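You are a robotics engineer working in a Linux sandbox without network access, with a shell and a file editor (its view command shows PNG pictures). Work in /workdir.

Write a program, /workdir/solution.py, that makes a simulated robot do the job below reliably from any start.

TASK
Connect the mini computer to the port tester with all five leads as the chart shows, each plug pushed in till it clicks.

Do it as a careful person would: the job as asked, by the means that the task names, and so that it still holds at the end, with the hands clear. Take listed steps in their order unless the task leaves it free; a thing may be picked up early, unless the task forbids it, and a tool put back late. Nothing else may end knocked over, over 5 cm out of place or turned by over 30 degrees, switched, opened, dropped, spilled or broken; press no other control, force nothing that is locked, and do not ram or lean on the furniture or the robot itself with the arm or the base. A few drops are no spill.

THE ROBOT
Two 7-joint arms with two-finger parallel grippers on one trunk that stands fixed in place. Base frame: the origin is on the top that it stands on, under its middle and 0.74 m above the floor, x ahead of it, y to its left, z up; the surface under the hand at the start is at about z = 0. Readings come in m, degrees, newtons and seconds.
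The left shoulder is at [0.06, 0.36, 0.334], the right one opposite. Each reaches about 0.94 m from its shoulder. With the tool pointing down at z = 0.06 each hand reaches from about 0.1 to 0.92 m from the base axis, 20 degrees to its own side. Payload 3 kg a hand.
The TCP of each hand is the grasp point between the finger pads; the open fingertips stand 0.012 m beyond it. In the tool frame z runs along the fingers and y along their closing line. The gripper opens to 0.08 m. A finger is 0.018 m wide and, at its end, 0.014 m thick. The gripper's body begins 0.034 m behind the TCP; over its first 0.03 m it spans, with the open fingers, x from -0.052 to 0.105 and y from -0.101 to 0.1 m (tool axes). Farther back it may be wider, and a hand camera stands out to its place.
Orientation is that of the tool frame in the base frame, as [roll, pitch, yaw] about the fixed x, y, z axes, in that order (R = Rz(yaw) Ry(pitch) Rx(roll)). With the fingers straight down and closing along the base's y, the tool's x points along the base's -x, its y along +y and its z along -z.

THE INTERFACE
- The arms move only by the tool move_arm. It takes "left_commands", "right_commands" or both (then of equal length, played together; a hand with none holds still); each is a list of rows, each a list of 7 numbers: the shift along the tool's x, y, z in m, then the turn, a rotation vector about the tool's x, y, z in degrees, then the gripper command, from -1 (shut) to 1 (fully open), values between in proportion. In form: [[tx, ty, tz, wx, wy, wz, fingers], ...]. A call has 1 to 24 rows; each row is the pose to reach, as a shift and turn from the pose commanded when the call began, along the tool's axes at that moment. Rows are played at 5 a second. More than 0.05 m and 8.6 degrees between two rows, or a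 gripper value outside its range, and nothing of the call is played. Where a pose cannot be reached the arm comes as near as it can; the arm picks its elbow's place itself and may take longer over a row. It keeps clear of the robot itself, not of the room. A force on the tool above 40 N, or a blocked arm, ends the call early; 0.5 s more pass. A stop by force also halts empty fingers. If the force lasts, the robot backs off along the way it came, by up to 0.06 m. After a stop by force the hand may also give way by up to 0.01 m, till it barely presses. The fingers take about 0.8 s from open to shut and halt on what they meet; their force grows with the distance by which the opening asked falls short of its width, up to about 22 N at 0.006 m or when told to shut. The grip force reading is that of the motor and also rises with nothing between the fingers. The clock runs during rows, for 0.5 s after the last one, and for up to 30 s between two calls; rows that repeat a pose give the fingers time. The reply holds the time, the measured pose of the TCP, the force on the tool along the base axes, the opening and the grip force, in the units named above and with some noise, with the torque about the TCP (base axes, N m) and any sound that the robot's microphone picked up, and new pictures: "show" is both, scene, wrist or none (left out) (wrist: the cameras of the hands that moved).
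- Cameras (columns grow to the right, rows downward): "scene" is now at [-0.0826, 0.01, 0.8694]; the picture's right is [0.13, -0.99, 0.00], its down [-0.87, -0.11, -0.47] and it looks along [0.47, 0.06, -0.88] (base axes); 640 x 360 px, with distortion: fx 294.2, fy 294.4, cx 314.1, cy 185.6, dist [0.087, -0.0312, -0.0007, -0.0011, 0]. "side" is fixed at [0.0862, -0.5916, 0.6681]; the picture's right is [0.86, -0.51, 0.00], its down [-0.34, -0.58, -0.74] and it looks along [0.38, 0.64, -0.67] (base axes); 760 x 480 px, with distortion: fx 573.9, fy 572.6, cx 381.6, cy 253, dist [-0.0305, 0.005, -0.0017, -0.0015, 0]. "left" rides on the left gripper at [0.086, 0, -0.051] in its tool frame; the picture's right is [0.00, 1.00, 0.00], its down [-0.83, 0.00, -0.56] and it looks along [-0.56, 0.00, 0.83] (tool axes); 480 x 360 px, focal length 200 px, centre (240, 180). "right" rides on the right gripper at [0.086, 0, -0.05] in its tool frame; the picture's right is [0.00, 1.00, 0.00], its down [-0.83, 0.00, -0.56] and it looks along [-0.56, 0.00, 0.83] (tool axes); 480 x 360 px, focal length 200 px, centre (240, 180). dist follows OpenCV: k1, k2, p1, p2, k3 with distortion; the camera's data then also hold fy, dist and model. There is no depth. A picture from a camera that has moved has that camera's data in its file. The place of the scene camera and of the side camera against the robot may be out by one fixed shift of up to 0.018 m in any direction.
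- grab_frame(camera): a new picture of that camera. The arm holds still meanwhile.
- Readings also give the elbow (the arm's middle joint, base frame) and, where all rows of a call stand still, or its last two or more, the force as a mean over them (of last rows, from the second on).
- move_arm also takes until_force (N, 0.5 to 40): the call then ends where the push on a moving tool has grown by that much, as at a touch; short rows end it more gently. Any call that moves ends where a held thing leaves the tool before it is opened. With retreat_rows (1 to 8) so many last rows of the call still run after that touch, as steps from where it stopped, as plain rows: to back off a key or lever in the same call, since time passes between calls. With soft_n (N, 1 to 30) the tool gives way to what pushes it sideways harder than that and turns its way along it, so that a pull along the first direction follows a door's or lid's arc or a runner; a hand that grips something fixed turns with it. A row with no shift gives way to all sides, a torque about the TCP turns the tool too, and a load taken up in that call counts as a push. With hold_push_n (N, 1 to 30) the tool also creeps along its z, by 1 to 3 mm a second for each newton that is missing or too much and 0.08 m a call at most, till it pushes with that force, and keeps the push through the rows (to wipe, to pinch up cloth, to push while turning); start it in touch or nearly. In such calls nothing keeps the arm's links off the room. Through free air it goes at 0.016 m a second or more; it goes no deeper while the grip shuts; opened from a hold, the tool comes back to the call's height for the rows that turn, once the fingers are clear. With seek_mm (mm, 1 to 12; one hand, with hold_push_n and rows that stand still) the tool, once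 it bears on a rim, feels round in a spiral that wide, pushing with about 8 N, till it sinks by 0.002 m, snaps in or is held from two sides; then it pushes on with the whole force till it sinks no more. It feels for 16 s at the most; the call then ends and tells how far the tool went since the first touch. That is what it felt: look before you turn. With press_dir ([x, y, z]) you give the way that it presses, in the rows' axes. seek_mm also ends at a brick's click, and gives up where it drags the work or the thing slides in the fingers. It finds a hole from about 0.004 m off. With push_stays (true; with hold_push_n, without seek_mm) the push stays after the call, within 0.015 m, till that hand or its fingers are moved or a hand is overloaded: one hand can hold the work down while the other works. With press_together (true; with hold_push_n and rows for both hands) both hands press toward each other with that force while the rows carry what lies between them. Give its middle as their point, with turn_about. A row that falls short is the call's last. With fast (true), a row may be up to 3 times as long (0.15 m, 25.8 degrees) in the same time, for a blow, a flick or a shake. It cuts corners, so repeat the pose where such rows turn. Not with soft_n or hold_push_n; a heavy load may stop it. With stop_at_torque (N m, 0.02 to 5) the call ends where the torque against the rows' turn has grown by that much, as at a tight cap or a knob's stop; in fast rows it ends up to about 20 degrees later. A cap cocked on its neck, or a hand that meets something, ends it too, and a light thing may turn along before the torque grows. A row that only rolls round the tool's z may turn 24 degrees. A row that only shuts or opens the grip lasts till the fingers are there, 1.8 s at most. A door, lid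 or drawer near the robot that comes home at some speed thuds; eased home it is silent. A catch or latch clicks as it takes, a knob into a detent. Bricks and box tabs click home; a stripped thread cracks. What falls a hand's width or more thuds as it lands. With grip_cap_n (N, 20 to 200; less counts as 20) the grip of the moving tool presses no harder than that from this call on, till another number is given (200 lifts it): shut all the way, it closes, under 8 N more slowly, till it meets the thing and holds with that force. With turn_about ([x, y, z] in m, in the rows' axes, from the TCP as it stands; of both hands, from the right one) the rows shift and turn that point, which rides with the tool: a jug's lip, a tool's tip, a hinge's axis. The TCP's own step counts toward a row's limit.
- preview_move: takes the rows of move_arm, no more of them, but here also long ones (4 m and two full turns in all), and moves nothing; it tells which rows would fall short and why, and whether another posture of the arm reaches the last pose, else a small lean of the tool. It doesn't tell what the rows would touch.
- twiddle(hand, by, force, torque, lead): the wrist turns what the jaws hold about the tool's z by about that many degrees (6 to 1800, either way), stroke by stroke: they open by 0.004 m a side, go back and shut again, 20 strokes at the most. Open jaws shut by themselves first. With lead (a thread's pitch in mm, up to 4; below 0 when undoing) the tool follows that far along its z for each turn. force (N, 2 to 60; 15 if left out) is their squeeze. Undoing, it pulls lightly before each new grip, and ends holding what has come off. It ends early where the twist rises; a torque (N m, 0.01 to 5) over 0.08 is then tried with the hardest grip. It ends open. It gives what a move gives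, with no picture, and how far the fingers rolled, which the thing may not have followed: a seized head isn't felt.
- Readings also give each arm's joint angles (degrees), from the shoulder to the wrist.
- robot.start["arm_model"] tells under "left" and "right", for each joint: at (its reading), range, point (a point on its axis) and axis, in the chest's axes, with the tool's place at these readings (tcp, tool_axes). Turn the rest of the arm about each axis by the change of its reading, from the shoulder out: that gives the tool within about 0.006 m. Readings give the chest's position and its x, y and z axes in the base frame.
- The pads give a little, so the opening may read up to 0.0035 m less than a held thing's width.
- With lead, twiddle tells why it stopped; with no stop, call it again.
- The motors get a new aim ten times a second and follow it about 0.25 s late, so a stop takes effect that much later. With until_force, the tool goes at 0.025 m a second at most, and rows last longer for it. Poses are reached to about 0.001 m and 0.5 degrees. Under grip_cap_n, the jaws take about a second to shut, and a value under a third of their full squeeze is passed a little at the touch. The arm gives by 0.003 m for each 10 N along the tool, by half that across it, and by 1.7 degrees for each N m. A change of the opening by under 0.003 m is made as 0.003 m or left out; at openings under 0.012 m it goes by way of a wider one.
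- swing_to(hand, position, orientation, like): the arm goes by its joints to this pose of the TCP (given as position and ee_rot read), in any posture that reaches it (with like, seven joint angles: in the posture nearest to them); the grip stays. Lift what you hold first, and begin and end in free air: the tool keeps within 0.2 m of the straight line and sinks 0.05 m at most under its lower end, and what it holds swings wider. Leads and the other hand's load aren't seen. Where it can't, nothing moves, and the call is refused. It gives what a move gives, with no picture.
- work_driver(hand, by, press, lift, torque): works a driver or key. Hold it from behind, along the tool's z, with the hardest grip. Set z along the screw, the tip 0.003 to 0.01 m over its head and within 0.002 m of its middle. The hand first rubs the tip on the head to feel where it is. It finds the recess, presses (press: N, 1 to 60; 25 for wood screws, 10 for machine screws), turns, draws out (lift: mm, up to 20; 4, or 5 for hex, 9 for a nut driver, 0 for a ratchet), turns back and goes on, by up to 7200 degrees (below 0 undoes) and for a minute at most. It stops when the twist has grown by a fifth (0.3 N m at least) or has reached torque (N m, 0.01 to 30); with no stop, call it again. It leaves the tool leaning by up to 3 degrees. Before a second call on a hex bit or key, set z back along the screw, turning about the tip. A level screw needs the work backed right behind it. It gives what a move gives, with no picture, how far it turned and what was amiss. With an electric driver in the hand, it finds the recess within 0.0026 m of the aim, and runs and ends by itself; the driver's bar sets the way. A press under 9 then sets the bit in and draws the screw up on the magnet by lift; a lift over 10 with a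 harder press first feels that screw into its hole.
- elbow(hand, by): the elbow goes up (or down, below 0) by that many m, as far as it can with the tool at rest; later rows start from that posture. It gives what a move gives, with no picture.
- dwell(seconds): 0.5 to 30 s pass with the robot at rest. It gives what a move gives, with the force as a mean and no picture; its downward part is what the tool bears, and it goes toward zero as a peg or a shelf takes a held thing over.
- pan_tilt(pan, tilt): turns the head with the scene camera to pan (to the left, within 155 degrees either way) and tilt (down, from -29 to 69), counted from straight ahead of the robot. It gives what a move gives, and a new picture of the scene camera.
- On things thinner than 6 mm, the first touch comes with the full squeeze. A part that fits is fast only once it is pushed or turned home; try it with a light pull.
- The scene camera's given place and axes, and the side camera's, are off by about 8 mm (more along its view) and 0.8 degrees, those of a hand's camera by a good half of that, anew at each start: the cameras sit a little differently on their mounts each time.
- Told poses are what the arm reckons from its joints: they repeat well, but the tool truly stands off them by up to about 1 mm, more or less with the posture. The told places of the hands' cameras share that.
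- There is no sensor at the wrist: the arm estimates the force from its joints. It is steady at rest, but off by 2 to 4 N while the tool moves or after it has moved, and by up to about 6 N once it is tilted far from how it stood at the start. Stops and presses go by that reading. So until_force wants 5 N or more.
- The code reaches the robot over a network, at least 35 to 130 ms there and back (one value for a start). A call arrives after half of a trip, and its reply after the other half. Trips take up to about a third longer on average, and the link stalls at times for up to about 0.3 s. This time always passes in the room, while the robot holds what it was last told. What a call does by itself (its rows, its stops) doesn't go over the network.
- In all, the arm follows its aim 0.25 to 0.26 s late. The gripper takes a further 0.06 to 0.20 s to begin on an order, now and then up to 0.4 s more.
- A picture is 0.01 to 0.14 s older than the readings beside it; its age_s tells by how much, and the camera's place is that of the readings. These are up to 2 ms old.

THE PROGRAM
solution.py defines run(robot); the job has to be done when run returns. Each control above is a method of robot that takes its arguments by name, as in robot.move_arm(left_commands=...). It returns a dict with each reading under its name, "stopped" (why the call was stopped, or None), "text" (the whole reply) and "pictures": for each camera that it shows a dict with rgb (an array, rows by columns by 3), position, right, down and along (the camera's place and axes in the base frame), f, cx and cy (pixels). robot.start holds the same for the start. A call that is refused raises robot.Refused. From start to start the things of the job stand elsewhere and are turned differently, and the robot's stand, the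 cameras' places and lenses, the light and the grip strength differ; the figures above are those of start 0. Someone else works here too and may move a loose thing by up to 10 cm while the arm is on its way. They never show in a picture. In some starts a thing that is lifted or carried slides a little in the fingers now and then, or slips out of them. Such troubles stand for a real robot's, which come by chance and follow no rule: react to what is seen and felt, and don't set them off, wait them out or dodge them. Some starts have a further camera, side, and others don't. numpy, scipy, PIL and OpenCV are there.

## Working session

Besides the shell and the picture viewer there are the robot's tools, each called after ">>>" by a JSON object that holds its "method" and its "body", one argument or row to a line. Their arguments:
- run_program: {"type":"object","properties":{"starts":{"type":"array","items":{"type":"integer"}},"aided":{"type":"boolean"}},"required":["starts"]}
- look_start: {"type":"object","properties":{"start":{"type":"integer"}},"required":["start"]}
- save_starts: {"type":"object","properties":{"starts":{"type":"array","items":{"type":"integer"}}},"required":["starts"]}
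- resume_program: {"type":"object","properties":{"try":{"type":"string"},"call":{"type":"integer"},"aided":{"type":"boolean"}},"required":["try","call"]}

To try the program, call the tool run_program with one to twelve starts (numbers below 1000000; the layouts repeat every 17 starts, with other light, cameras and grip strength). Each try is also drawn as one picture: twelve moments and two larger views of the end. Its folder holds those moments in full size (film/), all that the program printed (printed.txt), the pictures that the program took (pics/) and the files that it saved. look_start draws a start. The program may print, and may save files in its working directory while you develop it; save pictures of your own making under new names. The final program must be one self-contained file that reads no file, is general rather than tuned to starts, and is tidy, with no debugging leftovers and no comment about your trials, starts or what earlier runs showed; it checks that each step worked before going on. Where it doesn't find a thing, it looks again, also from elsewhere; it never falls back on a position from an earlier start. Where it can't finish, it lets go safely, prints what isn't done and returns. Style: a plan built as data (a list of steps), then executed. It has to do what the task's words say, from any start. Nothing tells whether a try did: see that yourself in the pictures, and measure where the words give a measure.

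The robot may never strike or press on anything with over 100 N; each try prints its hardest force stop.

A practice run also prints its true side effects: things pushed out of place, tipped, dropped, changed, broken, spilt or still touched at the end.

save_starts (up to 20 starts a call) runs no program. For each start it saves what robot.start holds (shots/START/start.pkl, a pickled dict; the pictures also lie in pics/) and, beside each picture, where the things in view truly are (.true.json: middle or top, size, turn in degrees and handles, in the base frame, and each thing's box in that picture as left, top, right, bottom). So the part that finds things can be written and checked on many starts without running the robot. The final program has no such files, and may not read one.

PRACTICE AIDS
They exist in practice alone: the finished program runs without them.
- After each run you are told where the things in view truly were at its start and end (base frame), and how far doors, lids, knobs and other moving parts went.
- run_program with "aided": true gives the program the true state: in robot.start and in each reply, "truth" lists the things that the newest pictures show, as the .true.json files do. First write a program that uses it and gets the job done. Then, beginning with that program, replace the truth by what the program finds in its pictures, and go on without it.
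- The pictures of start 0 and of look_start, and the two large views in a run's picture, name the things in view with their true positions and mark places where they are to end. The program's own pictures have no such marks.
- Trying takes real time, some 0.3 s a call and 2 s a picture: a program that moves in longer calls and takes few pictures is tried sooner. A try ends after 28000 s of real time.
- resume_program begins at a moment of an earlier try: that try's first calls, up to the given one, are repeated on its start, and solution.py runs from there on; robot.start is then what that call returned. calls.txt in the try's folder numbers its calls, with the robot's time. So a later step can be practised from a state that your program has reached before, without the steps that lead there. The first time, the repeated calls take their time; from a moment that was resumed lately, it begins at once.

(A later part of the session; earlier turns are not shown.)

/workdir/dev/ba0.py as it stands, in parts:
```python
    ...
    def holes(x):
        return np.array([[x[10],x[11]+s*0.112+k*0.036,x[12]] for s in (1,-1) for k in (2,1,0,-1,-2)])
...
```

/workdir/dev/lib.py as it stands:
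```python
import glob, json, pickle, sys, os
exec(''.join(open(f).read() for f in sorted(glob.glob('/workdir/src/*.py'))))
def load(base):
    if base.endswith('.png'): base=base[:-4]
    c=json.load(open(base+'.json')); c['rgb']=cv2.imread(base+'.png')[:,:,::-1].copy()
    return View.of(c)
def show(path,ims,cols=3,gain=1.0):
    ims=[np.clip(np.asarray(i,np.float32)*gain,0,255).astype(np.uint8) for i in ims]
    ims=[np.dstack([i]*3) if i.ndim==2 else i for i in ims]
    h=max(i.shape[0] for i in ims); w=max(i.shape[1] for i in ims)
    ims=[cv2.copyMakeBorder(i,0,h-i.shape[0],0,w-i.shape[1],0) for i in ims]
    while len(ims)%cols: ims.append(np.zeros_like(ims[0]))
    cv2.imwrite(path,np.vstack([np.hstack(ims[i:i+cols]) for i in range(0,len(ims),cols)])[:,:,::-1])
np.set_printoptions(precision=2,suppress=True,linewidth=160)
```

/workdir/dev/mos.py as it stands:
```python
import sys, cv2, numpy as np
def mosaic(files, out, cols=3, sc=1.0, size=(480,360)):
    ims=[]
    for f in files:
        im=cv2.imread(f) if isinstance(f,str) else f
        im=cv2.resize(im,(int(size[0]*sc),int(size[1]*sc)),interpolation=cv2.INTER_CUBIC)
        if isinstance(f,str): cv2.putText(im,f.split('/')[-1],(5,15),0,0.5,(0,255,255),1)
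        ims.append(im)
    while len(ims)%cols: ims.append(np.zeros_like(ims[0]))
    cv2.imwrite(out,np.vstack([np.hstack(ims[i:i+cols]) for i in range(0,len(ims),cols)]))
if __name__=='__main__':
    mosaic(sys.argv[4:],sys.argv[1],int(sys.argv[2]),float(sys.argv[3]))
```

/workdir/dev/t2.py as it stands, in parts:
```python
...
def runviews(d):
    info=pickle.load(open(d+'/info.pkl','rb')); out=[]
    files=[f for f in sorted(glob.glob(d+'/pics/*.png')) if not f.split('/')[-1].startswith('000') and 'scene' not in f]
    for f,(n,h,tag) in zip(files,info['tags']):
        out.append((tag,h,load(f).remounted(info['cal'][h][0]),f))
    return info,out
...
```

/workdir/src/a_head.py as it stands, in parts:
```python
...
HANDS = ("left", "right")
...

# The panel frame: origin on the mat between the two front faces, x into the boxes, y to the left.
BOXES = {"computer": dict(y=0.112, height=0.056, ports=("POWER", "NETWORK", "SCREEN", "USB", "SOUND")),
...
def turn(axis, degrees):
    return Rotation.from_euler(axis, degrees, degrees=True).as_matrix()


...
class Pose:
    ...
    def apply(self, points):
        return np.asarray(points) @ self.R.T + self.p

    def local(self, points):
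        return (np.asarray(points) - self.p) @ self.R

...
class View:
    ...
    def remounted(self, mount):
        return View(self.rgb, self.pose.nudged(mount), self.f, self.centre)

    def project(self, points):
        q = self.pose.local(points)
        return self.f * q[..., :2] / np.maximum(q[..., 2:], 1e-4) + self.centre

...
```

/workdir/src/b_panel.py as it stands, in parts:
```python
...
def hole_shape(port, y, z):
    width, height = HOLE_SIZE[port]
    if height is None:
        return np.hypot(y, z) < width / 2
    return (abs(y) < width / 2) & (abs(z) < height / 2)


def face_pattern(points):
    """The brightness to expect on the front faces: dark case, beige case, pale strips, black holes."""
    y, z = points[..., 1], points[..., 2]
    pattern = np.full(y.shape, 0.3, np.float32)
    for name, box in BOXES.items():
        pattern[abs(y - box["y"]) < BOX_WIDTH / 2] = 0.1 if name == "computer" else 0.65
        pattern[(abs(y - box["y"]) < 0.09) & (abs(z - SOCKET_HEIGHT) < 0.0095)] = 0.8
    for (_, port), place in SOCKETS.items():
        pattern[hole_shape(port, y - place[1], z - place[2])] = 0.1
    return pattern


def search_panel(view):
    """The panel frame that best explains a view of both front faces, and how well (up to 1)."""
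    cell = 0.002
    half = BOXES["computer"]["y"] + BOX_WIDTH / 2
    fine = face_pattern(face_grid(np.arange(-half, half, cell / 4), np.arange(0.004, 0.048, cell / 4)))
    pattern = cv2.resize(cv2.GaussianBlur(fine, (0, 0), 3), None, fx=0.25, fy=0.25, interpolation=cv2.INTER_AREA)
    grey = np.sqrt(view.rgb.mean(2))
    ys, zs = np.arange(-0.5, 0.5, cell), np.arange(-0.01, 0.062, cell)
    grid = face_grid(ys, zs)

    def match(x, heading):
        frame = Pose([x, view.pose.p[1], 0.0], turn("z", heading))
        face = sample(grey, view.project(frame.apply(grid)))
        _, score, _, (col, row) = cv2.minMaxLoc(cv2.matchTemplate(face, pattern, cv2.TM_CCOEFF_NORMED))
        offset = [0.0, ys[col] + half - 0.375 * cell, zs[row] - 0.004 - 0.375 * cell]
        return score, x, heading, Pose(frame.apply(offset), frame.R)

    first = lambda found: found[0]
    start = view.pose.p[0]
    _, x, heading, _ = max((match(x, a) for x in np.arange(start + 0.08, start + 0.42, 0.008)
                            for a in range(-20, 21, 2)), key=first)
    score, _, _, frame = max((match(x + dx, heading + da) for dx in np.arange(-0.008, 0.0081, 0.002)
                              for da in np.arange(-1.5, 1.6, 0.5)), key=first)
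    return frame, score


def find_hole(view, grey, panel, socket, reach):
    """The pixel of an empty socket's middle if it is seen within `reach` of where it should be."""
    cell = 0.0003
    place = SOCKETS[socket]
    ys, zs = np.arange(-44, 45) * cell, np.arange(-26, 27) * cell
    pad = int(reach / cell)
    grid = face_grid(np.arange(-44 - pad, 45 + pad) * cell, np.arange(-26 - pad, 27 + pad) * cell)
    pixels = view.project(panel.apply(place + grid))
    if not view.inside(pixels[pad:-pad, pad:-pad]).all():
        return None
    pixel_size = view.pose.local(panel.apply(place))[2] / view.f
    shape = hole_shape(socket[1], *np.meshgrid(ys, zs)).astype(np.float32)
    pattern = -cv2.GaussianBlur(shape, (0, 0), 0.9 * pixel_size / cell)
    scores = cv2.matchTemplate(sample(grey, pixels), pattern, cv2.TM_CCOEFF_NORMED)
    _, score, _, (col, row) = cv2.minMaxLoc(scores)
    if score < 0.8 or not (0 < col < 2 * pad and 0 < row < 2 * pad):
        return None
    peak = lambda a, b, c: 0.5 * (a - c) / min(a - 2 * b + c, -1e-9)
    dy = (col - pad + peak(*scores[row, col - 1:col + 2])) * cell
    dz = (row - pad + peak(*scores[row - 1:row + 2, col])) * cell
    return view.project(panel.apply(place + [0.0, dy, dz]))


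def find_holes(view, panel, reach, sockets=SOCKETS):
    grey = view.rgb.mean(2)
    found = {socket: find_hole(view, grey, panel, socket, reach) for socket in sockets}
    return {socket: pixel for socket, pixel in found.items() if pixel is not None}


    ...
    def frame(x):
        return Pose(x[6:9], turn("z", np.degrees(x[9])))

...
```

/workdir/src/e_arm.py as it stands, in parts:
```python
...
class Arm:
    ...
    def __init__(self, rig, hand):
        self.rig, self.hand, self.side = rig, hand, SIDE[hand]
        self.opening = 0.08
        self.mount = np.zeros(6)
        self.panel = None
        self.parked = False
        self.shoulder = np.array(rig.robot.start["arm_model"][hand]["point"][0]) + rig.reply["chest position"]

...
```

View /workdir/start0/pics/000_scene.png

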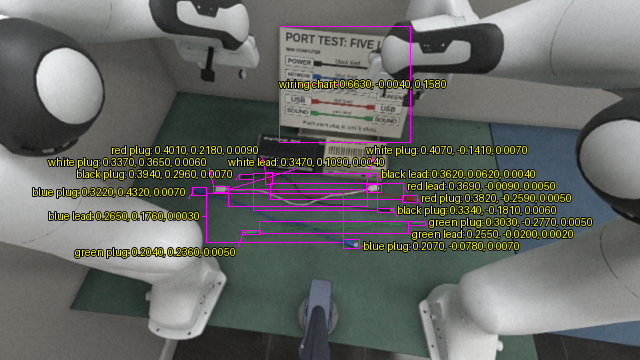

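```bash
cd /workdir; ls shots/0 shots/0/pics; python3 -c "
import json,glob
t=json.load(open(glob.glob('shots/0/pics/*scene*.true.json')[0]))
print(json.dumps(t)[:3000])
"
python3 - <<'E'
import json,glob
for s in range(17):
    T={}
    for f in glob.glob(f'/workdir/shots/{s}/pics/*.true.json'):
        t=json.load(open(f))
        t=t if isinstance(t,list) else t.get('things',t)
        for k in t:
            T[(k['name'],round(k['centre'][1],2) if 'centre' in k else 0)]=k
    print('START',s,[(k['name'],k['centre'][:2],k.get('yaw')) for k in T.values() if 'plug' not in k['name'] and 'lead' not in k['name'] and 'chart' not in k['name']])
    for side in (1,-1):
        print('   ',' | '.join('%s %.3f %.3f z%.0f h%d t%s'%(k['name'][:5],*k['centre'][:2],k['centre'][2]*1000,(k['yaw']+90+180)%360-180,k.get('tilt')) for k in sorted(T.values(),key=lambda k:-k['centre'][0]) if 'plug' in k['name'] and (((k['yaw']+90+180)%360-180)*side>0)))
E
```

```text
shots/0:
pics
start.pkl

shots/0/pics:
000_left.json
000_left.png
000_left.true.json
000_right.json
000_right.png
000_right.true.json
000_scene.json
000_scene.png
000_scene.true.json
000_side.json
000_side.png
000_side.true.json
{"time_s": 0.0, "things": [{"name": "black lead", "centre": [0.362, 0.062, 0.004], "corners": [[0.333, -0.154, 0.006], [0.333, -0.154, 0.006], [0.401, 0.269, 0.01], [0.401, 0.269, 0.01]], "top_z": 0.01, "box": [253, 173, 377, 210]}, {"name": "black plug", "centre": [0.394, 0.296, 0.007], "size": [0.011, 0.011, 0.04], "yaw": 14.0, "tilt": 83, "foot_top_z": [-0.001, 0.014], "box": [239, 174, 253, 179]}, {"name": "black plug", "centre": [0.334, -0.181, 0.006], "size": [0.011, 0.011, 0.04], "yaw": -177.0, "tilt": 90, "foot_top_z": [0.0, 0.011], "box": [377, 208, 393, 212]}, {"name": "blue lead", "centre":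 [0.265, 0.176, 0.003], "corners": [[0.212, -0.051, 0.007], [0.212, -0.051, 0.007], [0.316, 0.405, 0.007], [0.316, 0.405, 0.007]], "top_z": 0.007, "box": [206, 193, 343, 242]}, {"name": "blue plug", "centre": [0.322, 0.432, 0.007], "size": [0.015, 0.013, 0.039], "yaw": -13.0, "tilt": 90, "foot_top_z": [0.0, 0.013], "box": [192, 187, 206, 195]}, {"name": "blue plug", "centre": [0.207, -0.078, 0.007], "size": [0.015, 0.013, 0.039], "yaw": 169.0, "tilt": 90, "foot_top_z": [0.0, 0.013], "box": [343, 239, 359, 248]}, {"name": "white lead", "centre": [0.347, 0.109, 0.004], "corners": [[0.34, 0.338, 0.006], [0.397, -0.115, 0.008], [0.397, -0.115, 0.008], [0.34, 0.338, 0.006]], "top_z": 0.008, "box": [228, 189, 367, 206]}, {"name": "white plug", "centre": [0.337, 0.365, 0.006], "size": [0.02, 0.011, 0.039], "yaw": 6.0, "tilt": 90, "foot_top_z": [0.0, 0.011], "box": [213, 186, 228, 192]}, {"name": "white plug", "centre": [0.407, -0.141, 0.007], "size": [0.02, 0.011, 0.039], "yaw": -160.0, "tilt": 88, "foot_top_z": [0.0, 0.015], "box": [366, 184, 381, 192]}, {"name": "red lead", "centre": [0.369, -0.009, 0.005], "corners": [[0.364, 0.192, 0.007], [0.384, -0.233, 0.005], [0.384, -0.233, 0.005], [0.378, 0.204, 0.009]], "top_z": 0.011, "box": [270, 183, 403, 199]}, {"name": "red plug", "centre": [0.401, 0.218, 0.009], "size": [0.016, 0.009, 0.037], "yaw": -57.0, "tilt": 90, "foot_top_z": [0.0, 0.017], "box": [265, 172, 272, 184]}, {"name": "red plug", "centre": [0.382, -0.259, 0.005], "size": [0.016, 0.009, 0.037], "yaw": 176.0, "tilt": 90, "foot_top_z": [0.0, 0.009], "box": [402, 195, 417, 202]}, {"name": "green lead", "centre": [0.255, -0.02, 0.002], "corners": [[0.209, 0.207, 0.005], [0.297, -0.248, 0.005], [0.297, -0.248, 0.005], [0.209, 0.207, 0.005]], "top_z": 0.005, "box": [259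, 221, 408, 233]}, {"name": "green plug", "centre": [0.204, 0.236, 0.005], "size": [0.01, 0.01, 0.042], "yaw": 10.0, "tilt": 90, "foot_top_z": [0.0, 0.01], "box": [242, 230, 260, 234]}, {"name": "green plug", "centre": [0.303, -0.277, 0.005], "size": [0.01, 0.01, 0.042], "yaw": -169.0, "tilt": 90, "foot_top_z": [0.0, 0.01], "box": [408, 221, 425, 225]}, {"name": "wiring chart", "centre": [0.663, -0.004, 0.158], "size": [0.42, 0.145, 0.316], "yaw": -90.0, "tilt": 0, "foot_top_z": [0.0, 0.316], "box": [279, 26, 410, 142]}]}
START 0 []
    red p 0.401 0.218 z9 h33 t90 | black 0.394 0.296 z7 h104 t83 | white 0.337 0.365 z6 h96 t90 | blue  0.322 0.432 z7 h77 t90 | green 0.204 0.236 z5 h100 t90
    white 0.407 -0.141 z7 h-70 t88 | red p 0.382 -0.259 z5 h-94 t90 | black 0.334 -0.181 z6 h-87 t90 | green 0.303 -0.277 z5 h-79 t90 | blue  0.207 -0.078 z7 h-101 t90
START 1 []
    white 0.382 0.262 z6 h84 t90 | green 0.353 0.328 z5 h84 t90 | black 0.275 0.177 z6 h91 t90 | blue  0.233 0.148 z7 h88 t90 | red p 0.154 0.153 z5 h97 t90
    white 0.330 -0.263 z6 h-96 t90 | green 0.300 -0.191 z5 h-96 t90 | black 0.283 -0.326 z6 h-89 t90 | red p 0.246 -0.339 z5 h-86 t90 | blue  0.183 -0.369 z7 h-96 t90
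START 2 []
    green 0.399 0.318 z5 h27 t90 | white 0.389 0.193 z6 h93 t90 | black 0.344 0.147 z7 h97 t88 | red p 0.262 0.199 z5 h90 t90 | blue  0.219 0.110 z7 h95 t90
    white 0.413 -0.334 z6 h-87 t90 | black 0.302 -0.340 z6 h-80 t90 | green 0.280 -0.191 z5 h-26 t90 | red p 0.267 -0.306 z5 h-90 t90 | blue  0.263 -0.412 z7 h-84 t90
START 3 []
    black 0.462 0.393 z6 h81 t90 | white 0.382 0.305 z6 h91 t90 | green 0.329 0.414 z5 h98 t90 | red p 0.251 0.223 z5 h97 t90 | blue  0.164 0.288 z7 h93 t90
    white 0.418 -0.222 z6 h-85 t90 | green 0.398 -0.096 z5 h-91 t90 | black 0.345 -0.084 z6 h-107 t90 | red p 0.312 -0.278 z5 h-83 t90 | blue  0.194 -0.234 z7 h-87 t90
START 4 [('port tester', [0.491, -0.012], -90.0)]
    white 0.385 0.424 z6 h88 t90 | black 0.344 0.283 z6 h96 t90 | green 0.303 0.326 z5 h84 t90 | red p 0.263 0.228 z5 h96 t90 | blue  0.209 0.374 z7 h85 t90
    black 0.438 -0.210 z6 h-78 t90 | white 0.370 -0.100 z6 h-91 t90 | red p 0.315 -0.273 z5 h-84 t90 | green 0.244 -0.188 z5 h-96 t90 | blue  0.161 -0.147 z7 h-95 t90
START 5 []
    black 0.409 0.220 z6 h91 t90 | white 0.354 0.271 z6 h90 t90 | red p 0.317 0.195 z5 h91 t90 | blue  0.238 0.378 z7 h98 t90 | green 0.197 0.303 z5 h102 t90
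    black 0.422 -0.283 z6 h-89 t90 | white 0.351 -0.256 z6 h-90 t90 | red p 0.326 -0.310 z5 h-89 t90 | green 0.288 -0.210 z5 h-80 t90 | blue  0.208 -0.131 z7 h-88 t90
START 6 [('port tester', [0.491, 0.038], -90.0)]
    white 0.393 0.416 z6 h92 t90 | black 0.334 0.297 z6 h102 t90 | green 0.272 0.447 z5 h90 t90 | blue  0.224 0.352 z7 h95 t90 | red p 0.194 0.275 z5 h93 t90
    black 0.439 -0.195 z6 h-78 t90 | white 0.408 -0.111 z6 h-87 t88 | green 0.276 -0.075 z5 h-90 t90 | blue  0.266 -0.169 z7 h-85 t90 | red p 0.217 -0.229 z5 h-87 t90
START 7 [('mini computer', [0.491, 0.162], -90.0)]
    white 0.381 0.325 z6 h94 t90 | red p 0.323 0.395 z5 h100 t90 | black 0.322 0.208 z6 h93 t90 | green 0.274 0.329 z5 h87 t90 | blue  0.182 0.228 z7 h101 t90
    red p 0.414 -0.102 z5 h-81 t87 | white 0.405 -0.196 z6 h-87 t90 | black 0.346 -0.295 z6 h-87 t90 | blue  0.279 -0.282 z7 h-86 t90 | green 0.224 -0.191 z5 h-98 t90
START 8 [('mini computer', [0.491, 0.162], -90.0)]
    blue  0.402 0.191 z7 h93 t90 | white 0.373 0.207 z6 h90 t90 | green 0.333 0.378 z5 h96 t90 | black 0.320 0.292 z6 h91 t90 | red p 0.261 0.235 z5 h90 t90
    white 0.435 -0.316 z6 h-82 t90 | green 0.383 -0.140 z5 h-89 t90 | black 0.329 -0.211 z6 h-89 t90 | blue  0.319 -0.314 z7 h-100 t90 | red p 0.264 -0.270 z5 h-90 t90
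START 9 [('mini computer', [0.491, 0.162], -90.0)]
    white 0.435 0.388 z6 h83 t90 | blue  0.361 0.386 z7 h81 t90 | black 0.321 0.251 z6 h95 t88 | green 0.257 0.315 z5 h86 t90 | red p 0.196 0.234 z5 h94 t90
    white 0.370 -0.135 z6 h-97 t90 | black 0.326 -0.253 z6 h-90 t90 | green 0.272 -0.201 z5 h-93 t90 | blue  0.233 -0.119 z7 h-103 t90 | red p 0.228 -0.270 z5 h-86 t90
START 10 [('mini computer', [0.491, 0.162], -90.0)]
    green 0.394 0.406 z5 h89 t90 | white 0.352 0.256 z6 h89 t90 | red p 0.262 0.282 z5 h98 t90 | black 0.244 0.195 z6 h96 t90 | blue  0.190 0.374 z7 h94 t90
    green 0.387 -0.116 z5 h-91 t90 | white 0.339 -0.271 z6 h-91 t90 | black 0.300 -0.304 z6 h-84 t90 | red p 0.255 -0.219 z5 h-91 t90 | blue  0.224 -0.148 z7 h-86 t90
START 11 [('mini computer', [0.491, 0.162], -90.0)]
    black 0.444 0.381 z6 h80 t90 | white 0.374 0.293 z6 h105 t90 | green 0.304 0.188 z5 h98 t90 | red p 0.264 0.199 z5 h82 t90 | blue  0.169 0.286 z7 h96 t90
    white 0.418 -0.226 z6 h-84 t90 | green 0.378 -0.328 z5 h-82 t90 | black 0.355 -0.114 z6 h-97 t90 | blue  0.244 -0.231 z7 h-80 t90 | red p 0.195 -0.300 z5 h-95 t90
START 12 [('mini computer', [0.441, 0.162], -90.0)]
    white 0.335 0.295 z6 h87 t90 | blue  0.312 0.409 z7 h80 t90 | black 0.268 0.185 z6 h93 t90 | green 0.232 0.390 z5 h97 t90 | red p 0.209 0.219 z5 h89 t90
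    green 0.342 -0.115 z5 h-89 t90 | white 0.301 -0.229 z6 h-93 t90 | black 0.283 -0.318 z6 h-88 t90 | red p 0.201 -0.286 z5 h-91 t90 | blue  0.190 -0.088 z7 h-104 t88
START 13 [('port tester', [0.491, 0.038], -90.0)]
    white 0.359 0.448 z6 h93 t90 | green 0.350 0.340 z5 h87 t90 | black 0.314 0.454 z6 h91 t90 | red p 0.263 0.422 z5 h91 t90 | blue  0.166 0.322 z7 h100 t90
    white 0.387 -0.078 z6 h-87 t90 | black 0.327 -0.050 z6 h-88 t90 | green 0.325 -0.182 z5 h-93 t90 | red p 0.269 -0.083 z5 h-89 t90 | blue  0.254 -0.193 z7 h-80 t90
START 14 []
    white 0.376 0.369 z6 h83 t90 | red p 0.341 0.181 z5 h96 t87 | green 0.338 0.255 z5 h78 t90 | black 0.303 0.186 z8 h91 t88 | blue  0.262 0.407 z7 h100 t90
    black 0.379 -0.310 z6 h-81 t90 | blue  0.360 -0.104 z7 h-81 t89 | red p 0.344 -0.322 z5 h-90 t90 | white 0.311 -0.153 z6 h-87 t90 | green 0.221 -0.253 z5 h-103 t90
START 15 []
    green 0.397 0.320 z5 h81 t90 | white 0.345 0.418 z6 h90 t90 | black 0.342 0.294 z6 h79 t90 | red p 0.252 0.328 z5 h87 t90 | blue  0.195 0.454 z7 h92 t90
    white 0.354 -0.105 z6 h-84 t90 | green 0.310 -0.191 z5 h-94 t90 | black 0.243 -0.200 z6 h-101 t90 | blue  0.227 -0.068 z7 h-80 t90 | red p 0.195 -0.171 z5 h-97 t90
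START 16 []
    white 0.364 0.321 z6 h94 t90 | black 0.351 0.215 z6 h88 t90 | green 0.287 0.346 z5 h92 t90 | blue  0.224 0.318 z7 h79 t90 | red p 0.136 0.177 z5 h102 t90
    white 0.398 -0.205 z6 h-86 t90 | black 0.332 -0.288 z6 h-92 t90 | green 0.302 -0.176 z5 h-88 t90 | red p 0.243 -0.316 z5 h-78 t90 | blue  0.146 -0.173 z7 h-130 t88
```

```bash
cd /workdir; python3 - <<'E'
exec(open('dev/t2.py').read().split("if __name__")[0])
ims=[]
for d in ('runs/005_start0','runs/005_start8','runs/005_start14'):
    info,vs=runviews(d)
    print(d,[(t,h) for t,h,v,f in vs])
    ims+= [v.rgb for t,h,v,f in vs if t=='survey']
show('v/a.png',ims,4,1.3)
E
```

```text
runs/005_start0 [('acq', 'left'), ('cal', 'left'), ('cal', 'left'), ('cal', 'left'), ('cal', 'left'), ('cal', 'left'), ('survey', 'left'), ('survey', 'left'), ('hover', 'left'), ('hover', 'left'), ('acq', 'right'), ('cal', 'right'), ('cal', 'right'), ('cal', 'right'), ('cal', 'right'), ('cal', 'right'), ('survey', 'right'), ('survey', 'right'), ('hover', 'right'), ('hover', 'right'), ('hover', 'right')]
runs/005_start8 [('acq', 'left'), ('cal', 'left'), ('cal', 'left'), ('cal', 'left'), ('cal', 'left'), ('cal', 'left'), ('survey', 'left'), ('survey', 'left'), ('hover', 'left'), ('hover', 'left'), ('hover', 'left'), ('acq', 'right'), ('cal', 'right'), ('cal', 'right'), ('cal', 'right'), ('cal', 'right'), ('cal', 'right'), ('survey', 'right'), ('survey', 'right'), ('hover', 'right'), ('hover', 'right'), ('hover', 'right')]
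runs/005_start14 [('acq', 'left'), ('cal', 'left'), ('cal', 'left'), ('cal', 'left'), ('cal', 'left'), ('cal', 'left'), ('survey', 'left'), ('survey', 'left'), ('hover', 'left'), ('hover', 'left'), ('acq', 'right'), ('cal', 'right'), ('cal', 'right'), ('cal', 'right'), ('cal', 'right'), ('cal', 'right'), ('survey', 'right'), ('survey', 'right'), ('hover', 'right'), ('hover', 'right'), ('hover', 'right')]
```

View /workdir/v/a.png

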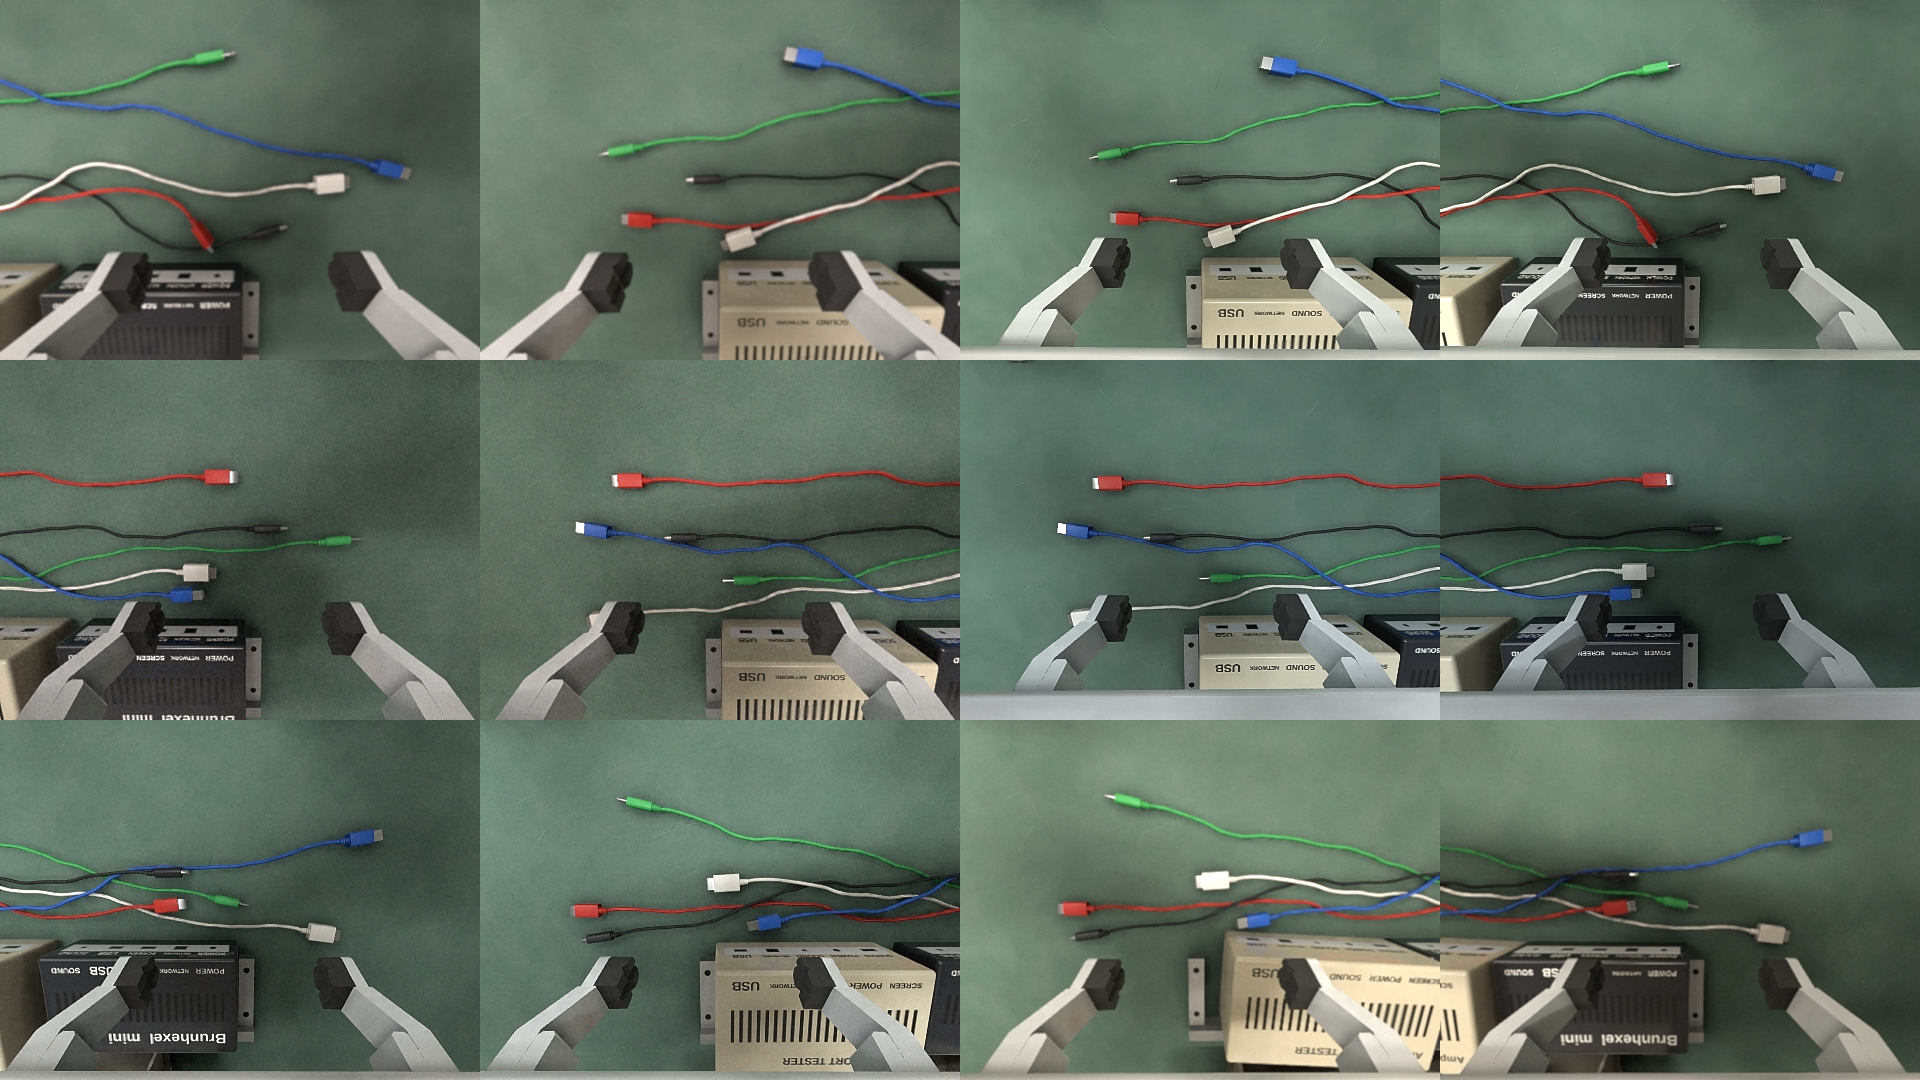

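```bash
cd /workdir; python3 - <<'E'
import re
a=open('src/a_head.py').read()
old=a[a.index("# The panel frame"):a.index("UP = np")]
new='''# A box's frame: origin on the mat under the middle of its front, x into the box, y to the left.
BOXES = {"computer": dict(y=0.112, height=0.056, ports=("POWER", "NETWORK", "SCREEN", "USB", "SOUND")),
         "tester": dict(y=-0.112, height=0.078, ports=("SCREEN", "POWER", "SOUND", "NETWORK", "USB"))}
BOX_WIDTH, BOX_DEPTH = 0.2, 0.11
SOCKET_PITCH, SOCKET_HEIGHT = 0.036, 0.030
SOCKETS = {(name, port): np.array([0.0, (2 - i) * SOCKET_PITCH, SOCKET_HEIGHT])
           for name, box in BOXES.items() for i, port in enumerate(box["ports"])}

'''
open('src/a_head.py','w').write(a.replace(old,new))
b=open('src/b_panel.py').read()
b=b.replace('''    for (_, port), place in SOCKETS.items():
        pattern[hole_shape(port, y - place[1], z - place[2])] = 0.1''','''    for (name, port), place in SOCKETS.items():
        pattern[hole_shape(port, y - BOXES[name]["y"] - place[1], z - place[2])] = 0.1''')
b=b.replace('''def search_panel(view):
    """The panel frame that best explains a view of both front faces, and how well (up to 1)."""''','''def search_boxes(view):
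    """The boxes' frames that best explain a view of both their fronts, and how well (up to 1)."""''')
b=b.replace("    return frame, score\n",'''    return {name: Pose(frame.apply([0.0, box["y"], 0.0]), frame.R) for name, box in BOXES.items()}, score\n''')
b=b.replace("def find_hole(view, grey, panel, socket, reach)","def find_hole(view, grey, box, socket, reach)").replace("panel.apply(place","box.apply(place")
b=b[:b.index("def find_holes")]+'''def find_holes(view, boxes, reach, sockets=SOCKETS):
    grey = view.rgb.mean(2)
    found = {socket: find_hole(view, grey, boxes[socket[0]], socket, reach) for socket in sockets}
    return {socket: pixel for socket, pixel in found.items() if pixel is not None}


def calibrate(sightings, boxes, mount):
    """Fit the camera's place on its mount and the boxes' frames to (view, holes) pairs from one hand."""
    def frames(x):
        return {name: Pose([x[i], x[i + 1], x[6]], turn("z", np.degrees(x[i + 2]))) for name, i in zip(BOXES, (7, 10))}

    def misfit(x):
        now = frames(x)
        errors = [(view.remounted(x[:6]).project([now[s[0]].apply(SOCKETS[s]) for s in holes])
                   - list(holes.values())).ravel() for view, holes in sightings if holes]
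        apart = now["computer"].local(now["tester"].p)[:2] - [0.0, BOXES["tester"]["y"] - BOXES["computer"]["y"]]
        slack = np.r_[x[:7] / [0.005, 0.005, 0.009, 0.01, 0.01, 0.01, 0.001], apart / 0.002, (x[9] - x[12]) / 0.01]
        return np.concatenate(errors + [0.3 * slack])

    guess = np.concatenate([mount, [0.0]] + [np.r_[box.p[:2], np.radians(box.heading)] for box in boxes.values()])
    fit = least_squares(misfit, guess, loss="soft_l1", f_scale=0.4, x_scale=0.001)
    return frames(fit.x), fit.x[:6], np.median(abs(fit.fun))
'''
open('src/b_panel.py','w').write(b)
e=open('src/e_arm.py').read()
open('src/e_arm.py','w').write(e.replace("self.panel = None","self.boxes = None"))
E
python3 - <<'E'
exec(open('/workdir/dev/t2.py').read().split("if __name__")[0])
import time
for d in ('runs/005_start0','runs/005_start8','runs/005_start14'):
    info=pickle.load(open('/workdir/'+d+'/info.pkl','rb'))
    files=[f for f in sorted(glob.glob('/workdir/'+d+'/pics/*.png')) if not f.split('/')[-1].startswith('000') and 'scene' not in f]
    for hand in HANDS:
        vs=[load(f) for f,(n,h,tag) in zip(files,info['tags']) if h==hand and tag in('acq','cal')]
        t=time.time()
        boxes,score=search_boxes(vs[0]); mount=np.zeros(6); S=[]
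        for v in vs:
            S.append((v,find_holes(v.remounted(mount),boxes,0.009)))
            boxes,mount,e=calibrate(S,boxes,mount)
        print(d,hand,round(score,2),[len(s[1]) for s in S],[(b.p*1000,round(b.heading,2)) for b in boxes.values()],mount[:3]*1000,np.degrees(mount[3:]),round(e,2),round(time.time()-t,1))
        print('   old',info['cal'][hand][0][:3]*1000,info['cal'][hand][1]*1000)
import json
for s in range(17):
    T={}
    for f in glob.glob(f'/workdir/shots/{s}/pics/*.true.json'):
        for k in json.load(open(f))['things']:
            if 'plug' not in k['name'] and 'lead' not in k['name']: T[k['name']]=(k['centre'],k['size'],k['yaw'])
    print(s,T)
E
```

```text
runs/005_start0 left 0.9 [10, 6, 5, 7, 6, 5] [(array([435.73, 160.48,   0.85]), np.float64(-0.13)), (array([435.57, -63.51,   0.85]), np.float64(-0.11))] [-1.67  0.67 11.41] [-0.31  0.46  0.13] 0.07 1.7
   old [-1.61  0.67 11.41] [435.66  48.52   0.84]
runs/005_start0 right 0.87 [10, 6, 5, 7, 6, 5] [(array([437.15, 162.85,   0.33]), np.float64(-0.08)), (array([437.7 , -61.32,   0.33]), np.float64(0.06))] [-2.48  1.83 -4.1 ] [-0.19 -0.38 -0.04] 0.07 1.7
   old [-2.45  1.9  -4.04] [437.46  50.79   0.4 ]
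runs/005_start8 left 0.86 [10, 6, 5, 7, 6, 5] [(array([435.97, 160.21,  -0.54]), np.float64(-0.02)), (array([435.87, -64.03,  -0.54]), np.float64(-0.11))] [-1.1   0.9   1.39] [ 0.1  -0.46  0.14] 0.07 1.7
   old [-1.04  1.26  1.34] [436.    48.11  -0.22]
runs/005_start8 right 0.84 [9, 6, 5, 7, 6, 5] [(array([436.62, 162.19,  -0.29]), np.float64(0.01)), (array([436.91, -61.85,  -0.29]), np.float64(0.09))] [ -1.9    2.22 -12.98] [0.33 0.29 0.42] 0.04 1.8
   old [ -1.89   2.2  -12.91] [436.77  50.17  -0.32]
runs/005_start14 left 0.88 [10, 6, 5, 7, 6, 5] [(array([385.29, 163.19,  -0.16]), np.float64(-0.02)), (array([385.5 , -60.79,  -0.16]), np.float64(0.04))] [ 1.08  3.72 -0.55] [ 0.44  0.21 -0.13] 0.09 1.7
   old [ 1.11  3.69 -0.55] [385.39  51.21  -0.18]
runs/005_start14 right 0.79 [5, 1, 1, 5, 5, 5] [(array([383.63, 162.7 ,   0.13]), np.float64(-0.89)), (array([377.41, -73.05,   0.13]), np.float64(-0.79))] [-0.7   2.12 -1.68] [ 0.02 -0.1   0.3 ] 0.07 1.7
   old [-9.9  14.45 -0.73] [384.52  43.74   9.56]
0 {'wiring chart': ([0.663, -0.004, 0.158], [0.42, 0.145, 0.316], -90.0)}
1 {'wiring chart': ([0.603, -0.017, 0.158], [0.42, 0.145, 0.316], -90.0)}
2 {'wiring chart': ([0.661, -0.05, 0.158], [0.42, 0.145, 0.316], -90.0)}
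3 {'wiring chart': ([0.664, 0.021, 0.158], [0.42, 0.145, 0.316], -89.0)}
4 {'port tester': ([0.491, -0.012, 0.039], [0.2, 0.11, 0.078], -90.0)}
5 {'wiring chart': ([0.672, 0.043, 0.158], [0.42, 0.145, 0.316], -90.0)}
6 {'port tester': ([0.491, 0.038, 0.039], [0.2, 0.11, 0.078], -90.0)}
7 {'mini computer': ([0.491, 0.162, 0.028], [0.2, 0.11, 0.056], -90.0)}
8 {'mini computer': ([0.491, 0.162, 0.028], [0.2, 0.11, 0.056], -90.0)}
9 {'mini computer': ([0.491, 0.162, 0.028], [0.2, 0.11, 0.056], -90.0)}
10 {'mini computer': ([0.491, 0.162, 0.028], [0.2, 0.11, 0.056], -90.0)}
11 {'mini computer': ([0.491, 0.162, 0.028], [0.2, 0.11, 0.056], -90.0)}
12 {'mini computer': ([0.441, 0.162, 0.028], [0.2, 0.11, 0.056], -90.0)}
13 {'port tester': ([0.491, 0.038, 0.039], [0.2, 0.11, 0.078], -90.0)}
14 {'wiring chart': ([0.602, 0.02, 0.158], [0.42, 0.145, 0.316], -90.0)}
15 {'wiring chart': ([0.667, 0.182, 0.158], [0.42, 0.145, 0.316], -91.0)}
16 {'wiring chart': ([0.668, 0.04, 0.158], [0.42, 0.145, 0.316], -89.0)}
```

```bash
cd /workdir; ls shots/*/pics/*side.png; python3 dev/mos.py v/a.png 2 1.7 shots/0/pics/000_side.png $(ls shots/1[0-6]/pics/*side.png | head -3); python3 - <<'E'
import pickle
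for d in ('runs/005_start0','runs/005_start8','runs/005_start14'):
    info=pickle.load(open('/workdir/'+d+'/info.pkl','rb'))
    print([t for t in info['truth'] if 'plug' not in t['name'] and 'lead' not in t['name']])
E
```

```text
shots/0/pics/000_side.png
shots/1/pics/000_side.png
shots/10/pics/000_side.png
shots/11/pics/000_side.png
shots/12/pics/000_side.png
shots/13/pics/000_side.png
shots/14/pics/000_side.png
shots/15/pics/000_side.png
shots/16/pics/000_side.png
shots/2/pics/000_side.png
shots/3/pics/000_side.png
shots/4/pics/000_side.png
shots/5/pics/000_side.png
shots/6/pics/000_side.png
shots/7/pics/000_side.png
shots/8/pics/000_side.png
shots/9/pics/000_side.png
[]
[]
[]
```

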